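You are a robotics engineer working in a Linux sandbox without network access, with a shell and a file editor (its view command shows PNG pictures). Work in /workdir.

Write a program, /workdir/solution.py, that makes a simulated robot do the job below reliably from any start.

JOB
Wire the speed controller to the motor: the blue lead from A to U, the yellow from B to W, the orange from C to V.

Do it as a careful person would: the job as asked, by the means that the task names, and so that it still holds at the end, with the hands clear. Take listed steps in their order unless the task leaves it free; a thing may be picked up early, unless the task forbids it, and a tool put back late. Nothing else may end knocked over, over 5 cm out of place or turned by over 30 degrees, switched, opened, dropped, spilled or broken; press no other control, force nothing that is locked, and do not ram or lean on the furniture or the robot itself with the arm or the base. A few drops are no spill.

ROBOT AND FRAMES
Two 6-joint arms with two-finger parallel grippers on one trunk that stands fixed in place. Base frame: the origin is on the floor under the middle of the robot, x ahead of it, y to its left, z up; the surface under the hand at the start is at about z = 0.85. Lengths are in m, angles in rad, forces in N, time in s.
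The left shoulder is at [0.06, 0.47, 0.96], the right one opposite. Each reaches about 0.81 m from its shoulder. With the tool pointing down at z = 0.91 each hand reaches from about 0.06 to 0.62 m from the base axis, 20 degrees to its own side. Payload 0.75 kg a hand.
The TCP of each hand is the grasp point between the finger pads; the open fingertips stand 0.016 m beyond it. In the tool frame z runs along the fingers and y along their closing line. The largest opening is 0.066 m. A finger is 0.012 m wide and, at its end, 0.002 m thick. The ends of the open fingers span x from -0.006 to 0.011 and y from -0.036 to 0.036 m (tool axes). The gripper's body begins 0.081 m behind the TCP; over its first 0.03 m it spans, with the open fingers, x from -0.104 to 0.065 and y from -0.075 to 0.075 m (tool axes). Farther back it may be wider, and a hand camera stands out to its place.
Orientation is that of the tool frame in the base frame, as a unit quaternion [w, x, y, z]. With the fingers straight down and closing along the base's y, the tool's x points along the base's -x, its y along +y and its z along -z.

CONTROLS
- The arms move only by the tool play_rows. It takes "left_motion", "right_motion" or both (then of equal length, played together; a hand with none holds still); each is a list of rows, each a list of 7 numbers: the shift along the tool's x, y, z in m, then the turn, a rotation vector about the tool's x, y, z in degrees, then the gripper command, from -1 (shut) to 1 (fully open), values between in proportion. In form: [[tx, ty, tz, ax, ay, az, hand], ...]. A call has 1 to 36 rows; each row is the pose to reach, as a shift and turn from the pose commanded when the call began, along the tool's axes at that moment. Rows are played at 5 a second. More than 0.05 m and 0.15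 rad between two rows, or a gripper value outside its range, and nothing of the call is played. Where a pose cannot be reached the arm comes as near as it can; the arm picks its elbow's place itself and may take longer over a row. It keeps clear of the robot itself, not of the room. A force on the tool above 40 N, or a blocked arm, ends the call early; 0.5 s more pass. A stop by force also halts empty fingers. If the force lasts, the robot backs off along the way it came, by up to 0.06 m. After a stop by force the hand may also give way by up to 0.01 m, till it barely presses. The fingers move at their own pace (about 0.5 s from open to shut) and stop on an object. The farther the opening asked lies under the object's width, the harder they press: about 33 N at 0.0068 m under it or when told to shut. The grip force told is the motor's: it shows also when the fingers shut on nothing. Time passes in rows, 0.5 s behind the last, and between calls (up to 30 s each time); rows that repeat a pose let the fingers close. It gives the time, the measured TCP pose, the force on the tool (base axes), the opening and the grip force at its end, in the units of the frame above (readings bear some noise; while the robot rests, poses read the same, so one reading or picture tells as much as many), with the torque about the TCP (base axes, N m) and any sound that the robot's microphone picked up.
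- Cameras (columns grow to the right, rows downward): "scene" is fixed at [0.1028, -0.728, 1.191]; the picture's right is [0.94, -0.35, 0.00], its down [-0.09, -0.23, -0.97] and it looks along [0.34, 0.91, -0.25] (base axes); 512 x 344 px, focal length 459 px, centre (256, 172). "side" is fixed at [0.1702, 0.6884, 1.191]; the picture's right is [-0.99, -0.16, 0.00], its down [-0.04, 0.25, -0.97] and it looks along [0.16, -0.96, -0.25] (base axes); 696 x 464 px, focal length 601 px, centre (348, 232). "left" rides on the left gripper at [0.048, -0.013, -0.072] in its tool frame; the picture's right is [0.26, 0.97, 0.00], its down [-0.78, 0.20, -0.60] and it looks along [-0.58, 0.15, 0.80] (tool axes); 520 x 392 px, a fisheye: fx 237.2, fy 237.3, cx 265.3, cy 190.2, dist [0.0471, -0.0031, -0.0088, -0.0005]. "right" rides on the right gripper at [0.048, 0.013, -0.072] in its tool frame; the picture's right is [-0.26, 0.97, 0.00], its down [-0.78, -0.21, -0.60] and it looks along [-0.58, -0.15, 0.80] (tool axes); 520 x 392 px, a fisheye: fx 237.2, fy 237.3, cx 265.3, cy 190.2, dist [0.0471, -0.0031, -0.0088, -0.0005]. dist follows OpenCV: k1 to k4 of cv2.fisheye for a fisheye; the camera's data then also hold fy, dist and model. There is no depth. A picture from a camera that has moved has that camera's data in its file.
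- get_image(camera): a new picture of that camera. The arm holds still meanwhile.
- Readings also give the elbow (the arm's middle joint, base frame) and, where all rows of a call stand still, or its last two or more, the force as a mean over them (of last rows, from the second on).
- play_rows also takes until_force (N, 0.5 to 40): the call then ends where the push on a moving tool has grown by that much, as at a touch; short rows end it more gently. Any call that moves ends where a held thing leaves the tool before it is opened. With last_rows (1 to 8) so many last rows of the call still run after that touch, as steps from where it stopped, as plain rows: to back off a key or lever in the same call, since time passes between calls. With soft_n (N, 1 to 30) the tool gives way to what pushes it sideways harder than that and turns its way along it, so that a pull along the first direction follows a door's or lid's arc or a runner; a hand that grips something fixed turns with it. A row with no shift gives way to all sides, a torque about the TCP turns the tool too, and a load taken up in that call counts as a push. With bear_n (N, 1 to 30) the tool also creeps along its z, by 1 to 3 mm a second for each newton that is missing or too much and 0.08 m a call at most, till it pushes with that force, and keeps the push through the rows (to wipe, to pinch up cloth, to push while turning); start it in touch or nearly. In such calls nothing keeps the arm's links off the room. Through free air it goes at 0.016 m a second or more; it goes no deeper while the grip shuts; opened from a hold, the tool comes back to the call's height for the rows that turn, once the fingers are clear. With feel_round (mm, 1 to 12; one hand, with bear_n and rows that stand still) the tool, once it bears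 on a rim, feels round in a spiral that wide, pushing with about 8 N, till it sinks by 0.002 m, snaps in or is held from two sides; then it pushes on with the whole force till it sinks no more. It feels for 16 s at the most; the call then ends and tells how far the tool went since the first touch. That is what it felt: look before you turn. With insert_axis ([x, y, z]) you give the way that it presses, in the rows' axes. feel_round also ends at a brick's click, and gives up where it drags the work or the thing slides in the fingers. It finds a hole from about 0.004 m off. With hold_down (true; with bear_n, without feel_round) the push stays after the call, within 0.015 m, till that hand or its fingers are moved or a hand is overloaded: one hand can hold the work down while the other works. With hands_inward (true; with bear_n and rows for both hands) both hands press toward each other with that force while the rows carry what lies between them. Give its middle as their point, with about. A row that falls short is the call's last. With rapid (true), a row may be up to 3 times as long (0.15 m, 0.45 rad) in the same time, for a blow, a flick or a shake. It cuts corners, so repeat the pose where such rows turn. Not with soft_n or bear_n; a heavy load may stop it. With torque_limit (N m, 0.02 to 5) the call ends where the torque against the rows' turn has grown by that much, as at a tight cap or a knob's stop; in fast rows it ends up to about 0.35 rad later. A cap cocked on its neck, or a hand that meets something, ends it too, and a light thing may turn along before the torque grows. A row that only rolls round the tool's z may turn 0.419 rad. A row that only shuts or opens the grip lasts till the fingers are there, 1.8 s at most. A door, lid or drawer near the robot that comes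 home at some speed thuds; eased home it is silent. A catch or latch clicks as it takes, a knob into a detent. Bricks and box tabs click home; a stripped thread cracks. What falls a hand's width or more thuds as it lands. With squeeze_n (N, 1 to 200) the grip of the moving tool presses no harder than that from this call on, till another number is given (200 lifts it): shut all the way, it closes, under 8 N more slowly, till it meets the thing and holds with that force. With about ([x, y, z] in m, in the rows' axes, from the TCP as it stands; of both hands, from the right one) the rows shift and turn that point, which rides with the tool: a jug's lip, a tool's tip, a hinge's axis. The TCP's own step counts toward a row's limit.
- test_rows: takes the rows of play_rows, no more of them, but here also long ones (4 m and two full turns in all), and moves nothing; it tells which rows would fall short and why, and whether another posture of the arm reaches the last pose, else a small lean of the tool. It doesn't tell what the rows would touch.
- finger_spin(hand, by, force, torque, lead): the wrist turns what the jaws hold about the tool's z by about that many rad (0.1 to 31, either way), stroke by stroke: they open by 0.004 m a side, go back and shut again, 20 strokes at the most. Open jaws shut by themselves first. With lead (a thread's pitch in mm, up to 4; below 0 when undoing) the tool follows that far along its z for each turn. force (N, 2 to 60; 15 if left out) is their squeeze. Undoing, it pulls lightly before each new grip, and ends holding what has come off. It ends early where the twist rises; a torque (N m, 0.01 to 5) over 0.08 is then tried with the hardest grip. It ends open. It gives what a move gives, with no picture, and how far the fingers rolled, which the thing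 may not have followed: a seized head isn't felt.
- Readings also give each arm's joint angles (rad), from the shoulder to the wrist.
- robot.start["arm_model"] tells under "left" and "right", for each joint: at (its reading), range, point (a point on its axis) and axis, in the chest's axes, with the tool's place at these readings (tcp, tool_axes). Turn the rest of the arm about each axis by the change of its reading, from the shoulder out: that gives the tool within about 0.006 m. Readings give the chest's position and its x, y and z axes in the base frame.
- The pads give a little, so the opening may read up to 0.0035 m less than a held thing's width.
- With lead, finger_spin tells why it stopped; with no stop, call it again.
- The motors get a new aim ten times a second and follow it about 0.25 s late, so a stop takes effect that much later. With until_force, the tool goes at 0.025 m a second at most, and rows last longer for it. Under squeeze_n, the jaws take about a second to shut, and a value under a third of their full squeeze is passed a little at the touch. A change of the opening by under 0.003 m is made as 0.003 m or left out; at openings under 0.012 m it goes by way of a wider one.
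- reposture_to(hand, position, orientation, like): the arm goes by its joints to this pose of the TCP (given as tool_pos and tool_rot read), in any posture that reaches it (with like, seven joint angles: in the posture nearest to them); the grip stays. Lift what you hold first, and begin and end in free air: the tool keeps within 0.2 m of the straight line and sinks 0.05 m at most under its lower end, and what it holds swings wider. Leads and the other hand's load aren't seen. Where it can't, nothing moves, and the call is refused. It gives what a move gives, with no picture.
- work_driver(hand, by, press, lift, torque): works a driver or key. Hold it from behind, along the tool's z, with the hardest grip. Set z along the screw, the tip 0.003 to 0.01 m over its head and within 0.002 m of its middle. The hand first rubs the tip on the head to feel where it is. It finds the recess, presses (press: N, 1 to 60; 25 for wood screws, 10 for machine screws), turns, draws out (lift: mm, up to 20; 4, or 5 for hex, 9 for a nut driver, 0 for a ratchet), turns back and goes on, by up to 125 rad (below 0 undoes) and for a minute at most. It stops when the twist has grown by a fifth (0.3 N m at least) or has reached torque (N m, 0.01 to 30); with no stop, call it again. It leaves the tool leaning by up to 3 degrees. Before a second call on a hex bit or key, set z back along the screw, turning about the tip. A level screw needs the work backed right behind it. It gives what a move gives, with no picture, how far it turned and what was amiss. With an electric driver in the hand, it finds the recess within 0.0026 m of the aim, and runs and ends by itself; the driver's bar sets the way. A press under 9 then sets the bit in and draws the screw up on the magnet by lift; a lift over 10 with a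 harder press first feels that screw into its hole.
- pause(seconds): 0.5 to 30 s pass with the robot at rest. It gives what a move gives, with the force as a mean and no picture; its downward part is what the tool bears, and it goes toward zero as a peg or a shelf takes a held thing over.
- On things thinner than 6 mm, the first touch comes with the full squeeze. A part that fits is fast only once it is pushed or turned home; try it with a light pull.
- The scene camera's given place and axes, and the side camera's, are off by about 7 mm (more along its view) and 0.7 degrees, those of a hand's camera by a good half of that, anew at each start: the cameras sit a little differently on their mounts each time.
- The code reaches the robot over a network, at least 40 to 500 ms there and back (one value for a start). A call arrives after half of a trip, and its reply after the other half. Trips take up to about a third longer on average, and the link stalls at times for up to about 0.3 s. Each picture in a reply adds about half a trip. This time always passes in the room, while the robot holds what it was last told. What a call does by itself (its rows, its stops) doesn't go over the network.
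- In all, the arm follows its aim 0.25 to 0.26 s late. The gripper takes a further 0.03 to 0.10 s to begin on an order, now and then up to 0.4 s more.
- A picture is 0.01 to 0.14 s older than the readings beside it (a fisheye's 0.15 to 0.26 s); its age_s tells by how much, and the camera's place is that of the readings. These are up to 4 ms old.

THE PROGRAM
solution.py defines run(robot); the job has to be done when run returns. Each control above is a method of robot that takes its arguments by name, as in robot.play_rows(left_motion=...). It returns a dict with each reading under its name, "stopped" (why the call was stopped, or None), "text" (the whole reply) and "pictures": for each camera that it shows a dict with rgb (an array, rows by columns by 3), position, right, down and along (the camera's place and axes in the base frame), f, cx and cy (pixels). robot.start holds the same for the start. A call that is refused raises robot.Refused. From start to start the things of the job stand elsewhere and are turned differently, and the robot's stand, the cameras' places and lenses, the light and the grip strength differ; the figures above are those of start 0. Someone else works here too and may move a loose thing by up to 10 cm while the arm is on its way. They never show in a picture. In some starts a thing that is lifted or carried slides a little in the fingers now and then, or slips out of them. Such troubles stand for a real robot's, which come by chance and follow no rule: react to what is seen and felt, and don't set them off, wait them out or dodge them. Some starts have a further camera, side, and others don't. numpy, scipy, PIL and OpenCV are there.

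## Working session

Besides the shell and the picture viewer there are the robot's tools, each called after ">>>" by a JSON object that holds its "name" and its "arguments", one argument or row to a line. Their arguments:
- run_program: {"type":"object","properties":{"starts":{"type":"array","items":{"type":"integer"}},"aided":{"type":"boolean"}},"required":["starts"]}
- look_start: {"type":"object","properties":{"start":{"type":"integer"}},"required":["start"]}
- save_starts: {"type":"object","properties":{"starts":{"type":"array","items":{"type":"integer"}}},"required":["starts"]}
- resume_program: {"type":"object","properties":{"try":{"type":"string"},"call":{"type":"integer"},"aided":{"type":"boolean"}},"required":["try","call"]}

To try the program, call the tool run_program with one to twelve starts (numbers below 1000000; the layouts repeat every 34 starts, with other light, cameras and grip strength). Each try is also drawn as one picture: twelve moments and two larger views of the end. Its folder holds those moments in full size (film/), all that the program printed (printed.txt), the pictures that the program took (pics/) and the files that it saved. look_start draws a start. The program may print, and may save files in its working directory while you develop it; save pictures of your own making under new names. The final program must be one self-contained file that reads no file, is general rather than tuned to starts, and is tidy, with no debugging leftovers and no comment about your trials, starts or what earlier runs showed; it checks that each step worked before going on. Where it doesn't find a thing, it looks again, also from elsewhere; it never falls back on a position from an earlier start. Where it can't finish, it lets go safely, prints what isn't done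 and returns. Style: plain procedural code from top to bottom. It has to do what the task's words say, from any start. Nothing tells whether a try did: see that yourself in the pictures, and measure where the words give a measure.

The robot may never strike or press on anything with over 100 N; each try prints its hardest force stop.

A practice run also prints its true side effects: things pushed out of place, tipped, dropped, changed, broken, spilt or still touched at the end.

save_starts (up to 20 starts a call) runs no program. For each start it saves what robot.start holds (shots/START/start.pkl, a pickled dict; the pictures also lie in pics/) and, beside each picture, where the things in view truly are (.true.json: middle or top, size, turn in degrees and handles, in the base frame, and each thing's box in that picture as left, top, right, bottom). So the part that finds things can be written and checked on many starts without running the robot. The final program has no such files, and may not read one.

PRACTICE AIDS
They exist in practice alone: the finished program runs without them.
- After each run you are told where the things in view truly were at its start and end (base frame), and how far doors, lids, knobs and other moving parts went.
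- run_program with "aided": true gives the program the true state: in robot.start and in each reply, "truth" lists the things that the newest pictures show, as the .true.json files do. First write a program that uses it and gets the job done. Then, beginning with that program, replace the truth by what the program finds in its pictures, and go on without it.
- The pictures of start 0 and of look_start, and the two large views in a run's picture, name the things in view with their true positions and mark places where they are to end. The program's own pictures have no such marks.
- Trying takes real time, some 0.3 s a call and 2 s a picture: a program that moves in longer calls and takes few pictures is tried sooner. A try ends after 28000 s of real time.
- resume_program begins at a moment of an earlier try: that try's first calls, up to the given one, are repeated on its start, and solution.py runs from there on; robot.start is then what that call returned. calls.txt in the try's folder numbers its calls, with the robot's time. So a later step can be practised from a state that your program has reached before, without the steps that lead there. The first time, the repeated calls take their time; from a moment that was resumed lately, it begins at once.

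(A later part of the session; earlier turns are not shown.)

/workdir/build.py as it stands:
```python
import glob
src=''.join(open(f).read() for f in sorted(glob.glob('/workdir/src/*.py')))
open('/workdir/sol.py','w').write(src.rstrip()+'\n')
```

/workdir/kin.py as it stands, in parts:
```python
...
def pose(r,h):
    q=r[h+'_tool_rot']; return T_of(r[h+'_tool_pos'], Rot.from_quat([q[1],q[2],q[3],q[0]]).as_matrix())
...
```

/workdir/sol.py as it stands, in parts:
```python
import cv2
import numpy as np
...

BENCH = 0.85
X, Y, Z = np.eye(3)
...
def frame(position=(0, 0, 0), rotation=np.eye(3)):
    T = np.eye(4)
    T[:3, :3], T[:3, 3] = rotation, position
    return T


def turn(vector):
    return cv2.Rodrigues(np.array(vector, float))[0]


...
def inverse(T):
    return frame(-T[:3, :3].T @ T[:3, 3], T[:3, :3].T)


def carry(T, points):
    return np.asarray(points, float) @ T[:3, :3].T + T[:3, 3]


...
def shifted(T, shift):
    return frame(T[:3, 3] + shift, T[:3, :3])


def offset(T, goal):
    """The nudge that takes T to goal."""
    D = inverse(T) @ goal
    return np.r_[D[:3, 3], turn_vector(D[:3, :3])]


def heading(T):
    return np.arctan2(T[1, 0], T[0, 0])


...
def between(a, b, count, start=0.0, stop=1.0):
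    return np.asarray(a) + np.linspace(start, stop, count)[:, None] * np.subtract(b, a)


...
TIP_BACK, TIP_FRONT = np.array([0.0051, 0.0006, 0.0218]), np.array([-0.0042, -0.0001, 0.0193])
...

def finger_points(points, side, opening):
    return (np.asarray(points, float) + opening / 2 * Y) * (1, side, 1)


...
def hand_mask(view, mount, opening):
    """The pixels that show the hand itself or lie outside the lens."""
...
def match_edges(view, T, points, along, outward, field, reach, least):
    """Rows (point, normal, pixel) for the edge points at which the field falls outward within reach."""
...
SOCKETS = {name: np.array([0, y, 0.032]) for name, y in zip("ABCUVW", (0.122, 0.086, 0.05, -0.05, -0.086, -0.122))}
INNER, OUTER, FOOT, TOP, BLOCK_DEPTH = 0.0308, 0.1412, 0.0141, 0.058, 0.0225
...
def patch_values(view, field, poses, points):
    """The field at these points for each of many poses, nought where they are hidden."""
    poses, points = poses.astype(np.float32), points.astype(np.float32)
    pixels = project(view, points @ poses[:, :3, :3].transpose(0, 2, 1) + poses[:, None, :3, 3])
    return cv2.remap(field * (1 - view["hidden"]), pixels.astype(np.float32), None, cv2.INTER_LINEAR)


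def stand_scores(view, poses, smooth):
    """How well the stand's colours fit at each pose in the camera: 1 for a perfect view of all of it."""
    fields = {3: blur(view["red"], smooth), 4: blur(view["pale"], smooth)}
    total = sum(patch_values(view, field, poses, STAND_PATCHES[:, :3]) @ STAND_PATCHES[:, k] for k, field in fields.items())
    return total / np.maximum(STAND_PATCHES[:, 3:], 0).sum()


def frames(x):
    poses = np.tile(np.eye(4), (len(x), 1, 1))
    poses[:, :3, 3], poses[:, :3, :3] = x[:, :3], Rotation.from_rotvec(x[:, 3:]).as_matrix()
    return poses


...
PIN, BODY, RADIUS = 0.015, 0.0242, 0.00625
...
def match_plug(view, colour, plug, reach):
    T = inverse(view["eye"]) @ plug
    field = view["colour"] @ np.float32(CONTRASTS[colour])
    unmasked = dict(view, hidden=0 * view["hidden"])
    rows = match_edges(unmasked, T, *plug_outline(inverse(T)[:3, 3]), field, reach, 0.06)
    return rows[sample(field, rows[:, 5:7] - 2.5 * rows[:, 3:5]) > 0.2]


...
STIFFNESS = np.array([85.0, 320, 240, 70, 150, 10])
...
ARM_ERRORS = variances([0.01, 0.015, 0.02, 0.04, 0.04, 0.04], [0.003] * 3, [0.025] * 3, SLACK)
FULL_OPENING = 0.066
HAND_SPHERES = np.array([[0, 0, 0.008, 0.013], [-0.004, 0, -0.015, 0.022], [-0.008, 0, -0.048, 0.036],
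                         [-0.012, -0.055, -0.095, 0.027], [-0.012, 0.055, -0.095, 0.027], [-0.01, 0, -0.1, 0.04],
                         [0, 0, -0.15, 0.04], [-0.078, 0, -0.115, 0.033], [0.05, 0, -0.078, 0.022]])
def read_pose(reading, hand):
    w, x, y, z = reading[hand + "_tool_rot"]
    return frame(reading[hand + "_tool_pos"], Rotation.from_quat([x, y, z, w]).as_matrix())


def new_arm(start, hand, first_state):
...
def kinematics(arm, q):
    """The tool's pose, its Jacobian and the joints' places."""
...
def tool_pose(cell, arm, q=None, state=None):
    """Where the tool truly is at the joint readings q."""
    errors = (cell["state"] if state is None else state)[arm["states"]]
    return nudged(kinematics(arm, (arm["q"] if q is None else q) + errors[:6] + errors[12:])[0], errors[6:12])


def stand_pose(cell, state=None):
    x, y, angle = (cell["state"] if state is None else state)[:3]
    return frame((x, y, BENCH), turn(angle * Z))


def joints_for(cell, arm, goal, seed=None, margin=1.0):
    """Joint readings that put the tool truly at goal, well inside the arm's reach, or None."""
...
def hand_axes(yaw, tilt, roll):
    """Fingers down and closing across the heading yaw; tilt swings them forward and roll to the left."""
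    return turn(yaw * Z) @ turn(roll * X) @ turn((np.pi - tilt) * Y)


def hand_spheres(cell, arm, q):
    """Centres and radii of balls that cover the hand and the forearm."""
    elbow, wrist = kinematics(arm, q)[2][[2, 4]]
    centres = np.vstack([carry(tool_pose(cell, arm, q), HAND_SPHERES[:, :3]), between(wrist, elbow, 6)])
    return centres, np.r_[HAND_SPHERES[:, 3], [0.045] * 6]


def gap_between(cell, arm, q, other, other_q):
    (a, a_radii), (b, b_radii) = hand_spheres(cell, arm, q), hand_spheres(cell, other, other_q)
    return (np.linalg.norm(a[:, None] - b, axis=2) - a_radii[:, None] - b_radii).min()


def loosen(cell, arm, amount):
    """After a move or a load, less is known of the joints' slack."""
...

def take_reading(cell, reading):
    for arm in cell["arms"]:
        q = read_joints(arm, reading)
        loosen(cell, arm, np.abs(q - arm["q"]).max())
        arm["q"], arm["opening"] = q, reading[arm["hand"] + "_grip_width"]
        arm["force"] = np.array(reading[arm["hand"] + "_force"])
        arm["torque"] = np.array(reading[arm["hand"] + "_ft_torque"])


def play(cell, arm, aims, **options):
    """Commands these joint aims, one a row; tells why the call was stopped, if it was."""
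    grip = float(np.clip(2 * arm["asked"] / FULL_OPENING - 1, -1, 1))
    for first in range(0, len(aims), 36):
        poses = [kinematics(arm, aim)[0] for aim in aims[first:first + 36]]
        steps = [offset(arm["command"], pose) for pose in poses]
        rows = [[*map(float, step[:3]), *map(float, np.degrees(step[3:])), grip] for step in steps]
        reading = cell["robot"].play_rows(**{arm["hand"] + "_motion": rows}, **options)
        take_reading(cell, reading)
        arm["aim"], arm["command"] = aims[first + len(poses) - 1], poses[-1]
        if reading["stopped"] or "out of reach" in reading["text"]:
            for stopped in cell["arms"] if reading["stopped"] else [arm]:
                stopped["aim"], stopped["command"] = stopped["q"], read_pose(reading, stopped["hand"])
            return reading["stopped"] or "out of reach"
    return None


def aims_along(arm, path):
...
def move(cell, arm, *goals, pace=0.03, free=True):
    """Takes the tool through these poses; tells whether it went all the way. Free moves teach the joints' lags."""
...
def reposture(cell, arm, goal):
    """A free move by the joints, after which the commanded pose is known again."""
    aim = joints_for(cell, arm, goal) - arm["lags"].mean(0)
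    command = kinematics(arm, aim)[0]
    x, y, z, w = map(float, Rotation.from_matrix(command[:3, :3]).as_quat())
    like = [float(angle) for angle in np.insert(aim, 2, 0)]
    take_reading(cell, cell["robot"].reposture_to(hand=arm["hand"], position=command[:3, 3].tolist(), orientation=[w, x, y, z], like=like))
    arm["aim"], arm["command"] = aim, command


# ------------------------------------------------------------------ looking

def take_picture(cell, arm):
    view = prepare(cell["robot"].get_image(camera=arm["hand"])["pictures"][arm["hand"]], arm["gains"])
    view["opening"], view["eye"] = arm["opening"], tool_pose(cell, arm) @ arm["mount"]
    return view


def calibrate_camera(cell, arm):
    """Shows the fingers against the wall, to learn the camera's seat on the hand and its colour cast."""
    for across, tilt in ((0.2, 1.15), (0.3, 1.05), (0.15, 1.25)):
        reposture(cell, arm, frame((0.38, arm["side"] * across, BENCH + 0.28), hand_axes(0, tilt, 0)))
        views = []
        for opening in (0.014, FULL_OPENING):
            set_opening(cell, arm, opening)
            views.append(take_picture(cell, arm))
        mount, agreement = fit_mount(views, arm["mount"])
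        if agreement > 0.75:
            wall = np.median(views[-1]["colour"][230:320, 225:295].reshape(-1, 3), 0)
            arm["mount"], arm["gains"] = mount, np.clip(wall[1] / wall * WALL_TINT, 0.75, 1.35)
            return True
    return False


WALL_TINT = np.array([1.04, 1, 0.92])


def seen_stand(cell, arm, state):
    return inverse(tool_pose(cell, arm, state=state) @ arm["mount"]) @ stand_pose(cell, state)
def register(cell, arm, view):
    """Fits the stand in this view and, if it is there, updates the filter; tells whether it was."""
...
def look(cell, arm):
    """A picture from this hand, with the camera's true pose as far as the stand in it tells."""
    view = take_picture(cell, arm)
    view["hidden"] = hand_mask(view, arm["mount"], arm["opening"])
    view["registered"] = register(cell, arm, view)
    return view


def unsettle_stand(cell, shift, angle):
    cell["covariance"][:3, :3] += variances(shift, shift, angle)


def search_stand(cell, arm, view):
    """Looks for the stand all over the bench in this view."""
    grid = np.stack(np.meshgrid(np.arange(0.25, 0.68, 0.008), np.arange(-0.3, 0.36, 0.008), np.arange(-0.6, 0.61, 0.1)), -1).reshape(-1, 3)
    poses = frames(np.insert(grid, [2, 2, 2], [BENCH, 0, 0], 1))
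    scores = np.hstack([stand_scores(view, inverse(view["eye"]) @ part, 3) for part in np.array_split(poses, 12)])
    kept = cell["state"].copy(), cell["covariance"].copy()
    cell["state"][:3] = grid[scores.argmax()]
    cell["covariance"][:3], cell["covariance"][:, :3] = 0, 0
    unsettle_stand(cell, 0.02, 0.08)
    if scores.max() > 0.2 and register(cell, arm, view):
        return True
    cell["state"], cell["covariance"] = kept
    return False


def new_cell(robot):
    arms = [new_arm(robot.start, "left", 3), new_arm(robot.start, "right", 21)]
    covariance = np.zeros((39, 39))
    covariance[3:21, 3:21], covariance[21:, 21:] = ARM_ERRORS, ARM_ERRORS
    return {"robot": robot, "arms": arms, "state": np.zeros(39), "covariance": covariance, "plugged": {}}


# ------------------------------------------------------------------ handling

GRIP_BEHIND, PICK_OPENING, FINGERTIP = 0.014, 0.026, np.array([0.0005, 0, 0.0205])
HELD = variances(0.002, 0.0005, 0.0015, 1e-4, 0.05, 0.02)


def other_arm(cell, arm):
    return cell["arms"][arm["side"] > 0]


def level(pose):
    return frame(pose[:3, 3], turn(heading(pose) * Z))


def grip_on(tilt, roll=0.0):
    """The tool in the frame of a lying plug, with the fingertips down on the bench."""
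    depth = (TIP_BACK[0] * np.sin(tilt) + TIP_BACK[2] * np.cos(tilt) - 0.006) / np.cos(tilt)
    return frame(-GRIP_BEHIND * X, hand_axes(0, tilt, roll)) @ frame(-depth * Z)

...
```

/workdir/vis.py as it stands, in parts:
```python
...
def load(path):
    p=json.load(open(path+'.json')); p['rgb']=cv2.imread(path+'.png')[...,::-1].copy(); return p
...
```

```bash
cd /workdir && python3 - <<'E'
s=open('src/e_arms.py').read()
s=s.replace('''def take_reading(cell, reading):
    for arm in cell["arms"]:
''','''def take_reading(cell, reading):
    """Keeps what a reply tells. A stop leaves both arms commanded to where they are."""
    cell["heard"] += str(reading.get("heard", ""))
    for arm in cell["arms"]:
''')
s=s.replace('''        arm["force"] = np.array(reading[arm["hand"] + "_force"])
        arm["torque"] = np.array(reading[arm["hand"] + "_ft_torque"])
''','''        arm["load"] = np.r_[reading[arm["hand"] + "_force"], reading[arm["hand"] + "_ft_torque"]]
        if reading["stopped"]:
            arm["aim"], arm["command"] = q, read_pose(reading, arm["hand"])
''')
s=s.replace('''        take_reading(cell, reading)
        arm["aim"], arm["command"] = aims[first + len(poses) - 1], poses[-1]
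        if reading["stopped"] or "out of reach" in reading["text"]:
            for stopped in cell["arms"] if reading["stopped"] else [arm]:
                stopped["aim"], stopped["command"] = stopped["q"], read_pose(reading, stopped["hand"])
            return reading["stopped"] or "out of reach"
''','''        arm["aim"], arm["command"] = aims[first + len(poses) - 1], poses[-1]
        take_reading(cell, reading)
        if "out of reach" in reading["text"]:
            arm["aim"], arm["command"] = arm["q"], read_pose(reading, arm["hand"])
            return "out of reach"
        if reading["stopped"]:
            return reading["stopped"]
''')
s=s.replace('''    take_reading(cell, cell["robot"].reposture_to(hand=arm["hand"], position=command[:3, 3].tolist(), orientation=[w, x, y, z], like=like))
    arm["aim"], arm["command"] = aim, command
''','''    reading = cell["robot"].reposture_to(hand=arm["hand"], position=command[:3, 3].tolist(), orientation=[w, x, y, z], like=like)
    arm["aim"], arm["command"] = aim, command
    take_reading(cell, reading)


def lean(cell, arm, goal, force):
    """Commands the tool to goal, and as far beyond as the soft joints need to push with this force."""
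    q = joints_for(cell, arm, goal, arm["q"], margin=0)
    if q is None:
        return False
    bend = kinematics(arm, q)[1][:3].T @ force / STIFFNESS
    share = np.clip(0.5 + bend / 0.01, 0, 1)
    aim = q + bend - share * arm["lags"][0] - (1 - share) * arm["lags"][1]
    aim = np.clip(aim, arm["range"][:, 0] + 0.1, arm["range"][:, 1] - 0.1)
    way = offset(arm["command"], kinematics(arm, aim)[0])
    count = int(max(np.linalg.norm(way[:3]) / 0.008, np.linalg.norm(way[3:]) / 0.1)) + 2
    stopped = play(cell, arm, [*between(arm["aim"], aim, count)[1:], aim])
    loosen(cell, arm, 0.3)
    return not stopped


def feel_in(cell, arm, direction, force):
    """Feels for a hole along this direction and pushes into it; the arm ends relaxed."""
    axis = tool_pose(cell, arm)[:3, :3].T @ direction
    reading = cell["robot"].play_rows(**{arm["hand"] + "_motion": [[0, 0, 0, 0, 0, 0, -1]] * 3},
                                      bear_n=force, feel_round=4, insert_axis=axis.tolist())
    take_reading(cell, reading)
    loosen(cell, arm, 0.3)
    if not reading["stopped"]:
        arm["aim"] = arm["q"] - kinematics(arm, arm["q"])[1].T @ arm["load"] / STIFFNESS - arm["lags"].mean(0)
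        arm["command"] = kinematics(arm, arm["aim"])[0]
        lean(cell, arm, tool_pose(cell, arm), np.zeros(3))
        play(cell, arm, [arm["aim"] + (0, 0.02, 0, 0, 0, 0)], until_force=0.5)
''')
s=s.replace('''def hand_spheres(cell, arm, q):''','''def other_arm(cell, arm):
    return cell["arms"][arm["side"] > 0]


def hand_spheres(cell, arm, q):''')
s=s.replace('''def gap_between(cell, arm, q, other, other_q):
    (a, a_radii), (b, b_radii) = hand_spheres(cell, arm, q), hand_spheres(cell, other, other_q)
    return''','''def gap_between(spheres, others):
    (a, a_radii), (b, b_radii) = spheres, others
    return''')
open('src/e_arms.py','w').write(s)

s=open('src/f_looking.py').read()
s=s.replace('''WALL_TINT = np.array([1.04, 1, 0.92])


''','')
s=s.replace('''# ------------------------------------------------------------------ looking

''','''# ------------------------------------------------------------------ looking

WALL_TINT = np.array([1.04, 1, 0.92])


''')
s=s.replace('''"plugged": {}}''','''"plugged": {}, "heard": ""}''')
s=s[:s.index('def search_stand')]+'''def search_stand(cell, arm, view):
    """Looks for the stand all over the bench in this view."""
    grid = np.meshgrid(np.arange(0.25, 0.68, 0.008), np.arange(-0.3, 0.36, 0.008), np.arange(-0.6, 0.61, 0.1))
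    grid = np.stack(grid, -1).reshape(-1, 3)
    poses = frames(np.insert(grid, [2, 2, 2], [BENCH, 0, 0], 1))
    scores = np.hstack([stand_scores(view, inverse(view["eye"]) @ part, 3) for part in np.array_split(poses, 12)])
    cell["state"][:3] = grid[scores.argmax()]
    cell["covariance"][:3], cell["covariance"][:, :3] = 0, 0
    unsettle_stand(cell, 0.02, 0.08)
    return scores.max() > 0.2 and register(cell, arm, view)


def rise(cell, arm, height):
    """Takes the tool straight up to this height over the bench, if it is lower."""
    tool = tool_pose(cell, arm)
    if tool[2, 3] < BENCH + height - 0.01:
        move(cell, arm, shifted(tool, (BENCH + height - tool[2, 3]) * Z), free=False)


def stand_aside(cell, arm):
    rest = frame((0.31, arm["side"] * 0.33, BENCH + 0.22), hand_axes(0, 0.1, 0))
    if np.linalg.norm(tool_pose(cell, arm)[:3, 3] - rest[:3, 3]) > 0.03:
        rise(cell, arm, 0.13)
        move(cell, arm, rest, pace=BRISK)


def look_from(cell, arm, pose):
    """A look from this pose with the fingers wide open."""
    rise(cell, arm, 0.11)
    arm["asked"] = FULL_OPENING
    move(cell, arm, pose, pace=BRISK)
    return look(cell, arm)


def close_view(cell, arm):
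    return stand_pose(cell) @ frame((-0.06, arm["side"] * 0.06, 0.12), hand_axes(0, 0.42, -arm["side"] * 0.3))


def find_stand(cell):
    """Searches for the stand from several places and confirms it from close by."""
    for ahead, across in ((0.34, 0.05), (0.42, 0.1), (0.27, 0.0)):
        for arm in cell["arms"]:
            kept = cell["state"].copy(), cell["covariance"].copy()
            stand_aside(cell, other_arm(cell, arm))
            rise(cell, arm, 0.13)
            arm["asked"] = FULL_OPENING
            move(cell, arm, frame((ahead, arm["side"] * across, BENCH + 0.23), hand_axes(0, 0.25, -arm["side"] * 0.25)), pace=BRISK)
            view = take_picture(cell, arm)
            if search_stand(cell, arm, view) and look_from(cell, arm, close_view(cell, arm))["registered"]:
                return True
            cell["state"], cell["covariance"] = kept
    return False


def new_cell(robot):
    arms = [new_arm(robot.start, "left", 3), new_arm(robot.start, "right", 21)]
    covariance = np.zeros((39, 39))
    covariance[3:21, 3:21], covariance[21:, 21:] = ARM_ERRORS, ARM_ERRORS
    return {"robot": robot, "arms": arms, "state": np.zeros(39), "covariance": covariance, "plugged": {}, "heard": ""}


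'''
s=s.replace('''    view["opening"], view["eye"] = arm["opening"], tool_pose(cell, arm) @ arm["mount"]
    return view
''','''    view["opening"], view["eye"] = arm["opening"], tool_pose(cell, arm) @ arm["mount"]
    view["hidden"] = hand_mask(view, arm["mount"], arm["opening"])
    return view
''')
s=s.replace('''    view["hidden"] = hand_mask(view, arm["mount"], arm["opening"])
    view["registered"]''','''    view["registered"]''')
s=s.replace('''            views.append(take_picture(cell, arm))
''','''            views.append(unmasked(take_picture(cell, arm)))
''')
s=s.replace('''WALL_TINT = np.array([1.04, 1, 0.92])
''','''WALL_TINT, BRISK = np.array([1.04, 1, 0.92]), 0.043
''')
open('src/f_looking.py','w').write(s)
s=open('src/b_pictures.py').read()
s=s.replace('''def finger_points(''','''def unmasked(view):
    return dict(view, hidden=0 * view["hidden"])


def finger_points(''')
open('src/b_pictures.py','w').write(s)
s=open('src/d_plugs.py').read()
s=s.replace('''    unmasked = dict(view, hidden=0 * view["hidden"])
    rows = match_edges(unmasked,''','''    rows = match_edges(unmasked(view),''')
open('src/d_plugs.py','w').write(s)
E
cat > src/g_planning.py <<'E'
# ------------------------------------------------------------------ choosing grips and places

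GRIP_BEHIND, PICK_OPENING, FINGERTIP = 0.014, 0.026, np.array([0.0005, 0, 0.0205])
STAND_MIDDLE, STAND_HALF = np.array([0.031, 0, 0.03]), np.array([0.033, 0.155, 0.037])
TILTS = (0.26, 0.44)

# Where no cord may lie when a plug is taken, in its frame: under the fingers, and across its body and pin.
FINGER_ROOM = np.array([(x, side * y, -0.003) for x in np.arange(-0.021, -0.006, 0.003)
                        for y in (0.0115, 0.0145) for side in (-1, 1)])
PLUG_ROOM = np.array([(x, 0, 0.004) for x in np.arange(-0.021, 0.015, 0.003)])


def level(pose):
    return frame(pose[:3, 3], turn(heading(pose) * Z))


def inserter(cell, name):
    return cell["arms"][SOCKETS[name][1] < 0]


def grip_on(tilt, roll=0.0):
    """The tool in the frame of a lying plug, with the fingertips down on the bench."""
    depth = (TIP_BACK[0] * np.sin(tilt) + TIP_BACK[2] * np.cos(tilt) - 0.006) / np.cos(tilt)
    return frame(-GRIP_BEHIND * X, hand_axes(0, tilt, roll)) @ frame(-depth * Z)


def in_socket(cell, name, gap):
    """A plug's pose in line with a socket, with its shoulder this far from the face."""
    return stand_pose(cell) @ frame(SOCKETS[name] - gap * X)


def at_socket(cell, name, gap, held, roll):
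    return in_socket(cell, name, gap) @ frame(rotation=turn(roll * X)) @ inverse(held)


def on_top(cell, spot, height):
    """The tool pose with the shut fingertips this high over a spot (y, yaw, tilt, roll) on the stand."""
    return stand_pose(cell) @ frame((0.011, spot[0], TOP + height), hand_axes(*spot[1:])) @ frame(-FINGERTIP)


def room_at_stand(cell, tool, spheres=HAND_SPHERES):
    centres = carry(inverse(stand_pose(cell)) @ tool, spheres[:, :3])
    return (np.linalg.norm(np.maximum(np.abs(centres - STAND_MIDDLE) - STAND_HALF, 0), axis=1) - spheres[:, 3]).min()


def choose_grip(cell, arm, plug, tilts, margin=1.0):
    """The (tilt, roll) at which this arm can take a lying plug, or None."""
    for roll, tilt in product((0, 0.17, -0.17, 0.33, -0.33), tilts):
        tool = level(plug) @ grip_on(tilt, roll)
        if room_at_stand(cell, tool) > 0.002 and all(
                joints_for(cell, arm, shifted(tool, height * Z), margin=margin) is not None for height in (0, 0.07)):
            return tilt, roll
    return None


def plan_insertion(cell, name):
    """The grip's tilt, the roll at the socket and the spot where the other hand holds the stand, or None."""
    arm = inserter(cell, name)
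    helper, side = other_arm(cell, arm), arm["side"]
    beside = any(0 < side * (SOCKETS[other][1] - SOCKETS[name][1]) < 0.04 for other in cell["plugged"])
    pushes, holds = [], []
    for tilt, roll in product(TILTS, (0.1, 0.22, 0.35) if beside else (0.1, 0.22, 0.35, 0.5)):
        tools = [shifted(at_socket(cell, name, gap, inverse(grip_on(tilt)), -side * roll), height * Z)
                 for gap, height in ((0, 0), (0.04, 0.025))]
        joints = [joints_for(cell, arm, tool) for tool in tools]
        if all(q is not None for q in joints):
            spheres = [np.concatenate(part) for part in zip(*[hand_spheres(cell, arm, q) for q in joints])]
            pushes.append((0.06 * (tilt - TILTS[0]) + 0.015 * roll, tilt, -side * roll, spheres))
    for y, yaw, tilt, roll in product((0.04, -0.04, -0.085), (0, 0.45, 0.87, 1.3), (0.26, 0.44, 0.6), (0, 0.26, 0.5)):
        spot = (side * y, side * yaw, tilt, side * roll)
        joints = [joints_for(cell, helper, on_top(cell, spot, height)) for height in (0, 0.05)]
        if all(q is not None for q in joints) and room_at_stand(cell, on_top(cell, spot, 0), HAND_SPHERES[3:]) > 0.008:
            holds.append((0.15 * (0.04 - y) + 0.01 * (tilt + roll), spot, hand_spheres(cell, helper, joints[0])))
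    plans = [(push_cost + hold_cost - min(gap, 0.025), (tilt, roll, spot))
             for (push_cost, tilt, roll, pushing), (hold_cost, spot, holding) in product(pushes, holds)
             for gap in [gap_between(pushing, holding)] if gap > 0.008]
    return min(plans)[1] if plans else None


def crowding(views, colours, poses, points):
    """How surely a lead of these colours lies at the points, for each pose; a view that shows them free decides."""
    least = np.ones((len(poses), len(points)))
    for view in views:
        clear = 1 - np.maximum.reduce([view[colour] for colour in colours])
        least = np.minimum(least, 1 - patch_values(view, clear, inverse(view["eye"]) @ poses, points))
    return least


def is_free(views, colour, plug):
    """Whether the fingers can take this plug without catching a cord."""
    others, poses = [other for other in LEADS if other != colour], plug[None]
    return max(crowding(views, LEADS, poses, FINGER_ROOM).max(), crowding(views, others, poses, PLUG_ROOM).max()) < 0.45


def choose_place(cell, views, colour, name, plug, arm, grip):
    """A free place on the bench where arm can lay a plug and the socket's own hand can take it."""
    grid = np.meshgrid(np.arange(-0.155, -0.06, 0.01), np.arange(-0.22, 0.22, 0.01), np.arange(-0.6, 0.61, 0.3))
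    grid = np.stack(grid, -1).reshape(-1, 3)
    poses = stand_pose(cell) @ frames(np.insert(grid, [2, 2, 2], [RADIUS, 0, 0], 1))
    around = np.array([(x, y, 0) for x in np.arange(-0.03, 0.022, 0.003) for y in np.arange(-0.027, 0.028, 0.003)])
    weights = np.exp(-(around[:, 1] / 0.018) ** 2)
    cost = crowding(views, [other for other in LEADS if other != colour], poses, around) @ weights / weights.sum()
    cost = 8 * cost + 0.03 * np.abs(grid[:, 2]) + 0.5 * np.linalg.norm(poses[:, :2, 3] - plug[:2, 3], axis=1)
    for other, plugged in cell["plugged"].items():
        if plugged == colour:
            cost += 10 * np.maximum(np.linalg.norm(grid[:, :2] - SOCKETS[other][:2], axis=1) - SPAN, 0)
    for margin in (1.6, 1.0):
        for k in np.argsort(cost + 10 * (np.abs(poses[:, 1, 3]) > 0.2))[:500]:
            if joints_for(cell, arm, poses[k] @ grip_on(*grip)) is not None and joints_for(
                    cell, inserter(cell, name), poses[k] @ grip_on(TILTS[0], -0.17 * inserter(cell, name)["side"]), margin=margin) is not None:
                return poses[k]
    return None


E
git -C /workdir status >/dev/null 2>&1 || (git init -q . 2>/dev/null; echo nogit); mv src/g_handling.py old_g_handling.py
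sed -i 's/^import cv2$/from itertools import product\n\nimport cv2/' src/a_geometry.py
sed -i 's/^BENCH = 0.85$/LEADS = {"blue": "AU", "yellow": "BW", "orange": "CV"}\nBENCH, SPAN = 0.85, 0.19/' src/a_geometry.py
python3 build.py
cat > t6.py <<'E'
import pickle,time,numpy as np,sol
from sol import *
np.set_printoptions(linewidth=200,precision=2,suppress=True)
L=pickle.load(open('lay.pkl','rb'))
class R: pass
for s in (0,6,14,4,12,15,16,2,28,22):
    r=R(); r.start=pickle.load(open(f'shots/{s}/start.pkl','rb')); cell=new_cell(r)
    st=[t for t in L[s] if t['name']=='motor test stand'][0]['centre']
    cell['state'][:3]=st[0]-0.032,st[1],0
    t=time.time(); o=f'{s} {cell["state"][:2]}'
    for n,c in zip('AUBWCV',['blue']*2+['yellow']*2+['orange']*2):
        p=plan_insertion(cell,n); cell['plugged'][n]=c
        o+=f' | {n} '+('None' if p is None else f'{p[0]:.2f} {p[1]:.2f} ('+' '.join(f'{v:.2f}' for v in p[2])+')')
    print(o,round(time.time()-t,1))
E
python3 t6.py
```

```text
nogitTraceback (most recent call last):
  File "/workdir/t6.py", line 12, in <module>
    p=plan_insertion(cell,n); cell['plugged'][n]=c
  File "/workdir/sol.py", line 844, in plan_insertion
    arm = inserter(cell, name)
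  File "/workdir/sol.py", line 804, in inserter
    return cell["arms"][SOCKETS[name][1] < 0]
           ~~~~~~~~~~~~^^^^^^^^^^^^^^^^^^^^^^
TypeError: list indices must be integers or slices, not numpy.bool
```

```bash
cd /workdir && sed -i 's/return cell\["arms"\]\[SOCKETS\[name\]\[1\] < 0\]/return cell["arms"][name in "UVW"]/' src/g_planning.py && python3 build.py && python3 t6.py; ls -d .git
```

```text
0 [ 0.45 -0.01] | A 0.26 -0.22 (0.04 1.30 0.44 0.00) | U 0.26 0.10 (0.04 -1.30 0.60 0.00) | B 0.26 -0.35 (0.04 1.30 0.60 0.26) | W 0.26 0.22 (-0.04 -1.30 0.60 0.00) | C 0.26 -0.10 (-0.04 1.30 0.60 0.00) | V 0.26 0.35 (-0.04 -1.30 0.60 -0.26) 2.5
6 [ 0.4  -0.07] | A 0.26 -0.10 (0.04 1.30 0.26 0.50) | U 0.26 0.10 (0.04 -1.30 0.60 0.00) | B 0.26 -0.35 (0.04 1.30 0.60 0.26) | W 0.26 0.22 (-0.04 -1.30 0.60 0.00) | C 0.26 -0.10 (-0.04 1.30 0.60 0.00) | V 0.26 0.10 (0.04 -1.30 0.26 0.00) 2.3
14 [ 0.51 -0.07] | A 0.26 -0.22 (0.04 1.30 0.44 0.00) | U 0.26 0.10 (0.04 -1.30 0.60 0.00) | B 0.26 -0.35 (0.04 1.30 0.60 0.26) | W 0.26 0.10 (0.04 -1.30 0.60 0.00) | C 0.26 -0.22 (-0.04 1.30 0.44 0.00) | V 0.26 0.10 (0.04 -1.30 0.60 0.00) 3.5
4 [ 0.5  -0.03] | A 0.26 -0.22 (0.04 1.30 0.60 0.00) | U 0.26 0.10 (0.04 -1.30 0.60 0.00) | B 0.26 -0.35 (0.04 1.30 0.60 0.26) | W 0.26 0.22 (-0.04 -0.45 0.60 -0.50) | C 0.26 -0.10 (-0.04 1.30 0.60 0.00) | V 0.26 0.10 (0.04 -1.30 0.44 0.00) 3.0
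12 [0.51 0.09] | A 0.26 -0.10 (-0.04 0.87 0.60 0.00) | U 0.26 0.35 (0.04 -1.30 0.26 0.00) | B 0.26 -0.10 (-0.04 0.87 0.60 0.00) | W 0.26 0.22 (-0.04 -1.30 0.44 0.00) | C 0.26 -0.35 (-0.04 0.87 0.60 0.00) | V 0.26 0.35 (-0.04 -1.30 0.60 -0.26) 3.5
15 [0.45 0.13] | A 0.26 -0.10 (-0.04 0.87 0.60 0.00) | U 0.26 0.35 (0.04 -1.30 0.26 0.00) | B 0.26 -0.10 (-0.04 0.87 0.60 0.00) | W 0.26 0.10 (-0.04 -1.30 0.26 -0.50) | C 0.26 -0.35 (-0.04 0.87 0.60 0.00) | V 0.26 0.35 (-0.04 -1.30 0.60 -0.26) 3.5
16 [0.5  0.09] | A 0.26 -0.10 (-0.04 0.87 0.60 0.00) | U 0.26 0.35 (0.04 -1.30 0.26 0.00) | B 0.26 -0.10 (-0.04 0.87 0.60 0.00) | W 0.26 0.22 (-0.04 -1.30 0.44 0.00) | C 0.26 -0.35 (-0.04 0.87 0.60 0.00) | V 0.26 0.35 (-0.04 -1.30 0.60 -0.26) 3.5
2 [0.5  0.08] | A 0.26 -0.10 (-0.04 0.45 0.60 0.00) | U 0.26 0.22 (0.04 -1.30 0.44 0.00) | B 0.26 -0.10 (-0.04 0.87 0.60 0.00) | W 0.26 0.22 (-0.04 -1.30 0.44 0.00) | C 0.26 -0.10 (-0.04 1.30 0.60 0.00) | V 0.26 0.35 (-0.04 -1.30 0.60 -0.26) 3.4
28 [ 0.39 -0.02] | A 0.26 -0.22 (0.04 1.30 0.44 0.00) | U 0.26 0.10 (0.04 -1.30 0.60 0.00) | B 0.26 -0.35 (0.04 1.30 0.60 0.26) | W 0.26 0.22 (-0.04 -1.30 0.44 0.00) | C 0.26 -0.10 (-0.04 1.30 0.60 0.00) | V 0.26 0.35 (-0.04 -1.30 0.60 -0.26) 2.0
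22 [0.41 0.07] | A 0.26 -0.22 (0.04 1.30 0.60 0.00) | U 0.26 0.10 (0.04 -1.30 0.60 0.00) | B 0.26 -0.35 (0.04 0.87 0.60 0.50) | W 0.26 0.10 (-0.04 -1.30 0.26 -0.50) | C 0.26 -0.10 (-0.04 1.30 0.60 0.00) | V 0.26 0.35 (-0.04 -1.30 0.60 -0.26) 2.4ls: cannot access '.git': No such file or directory
```

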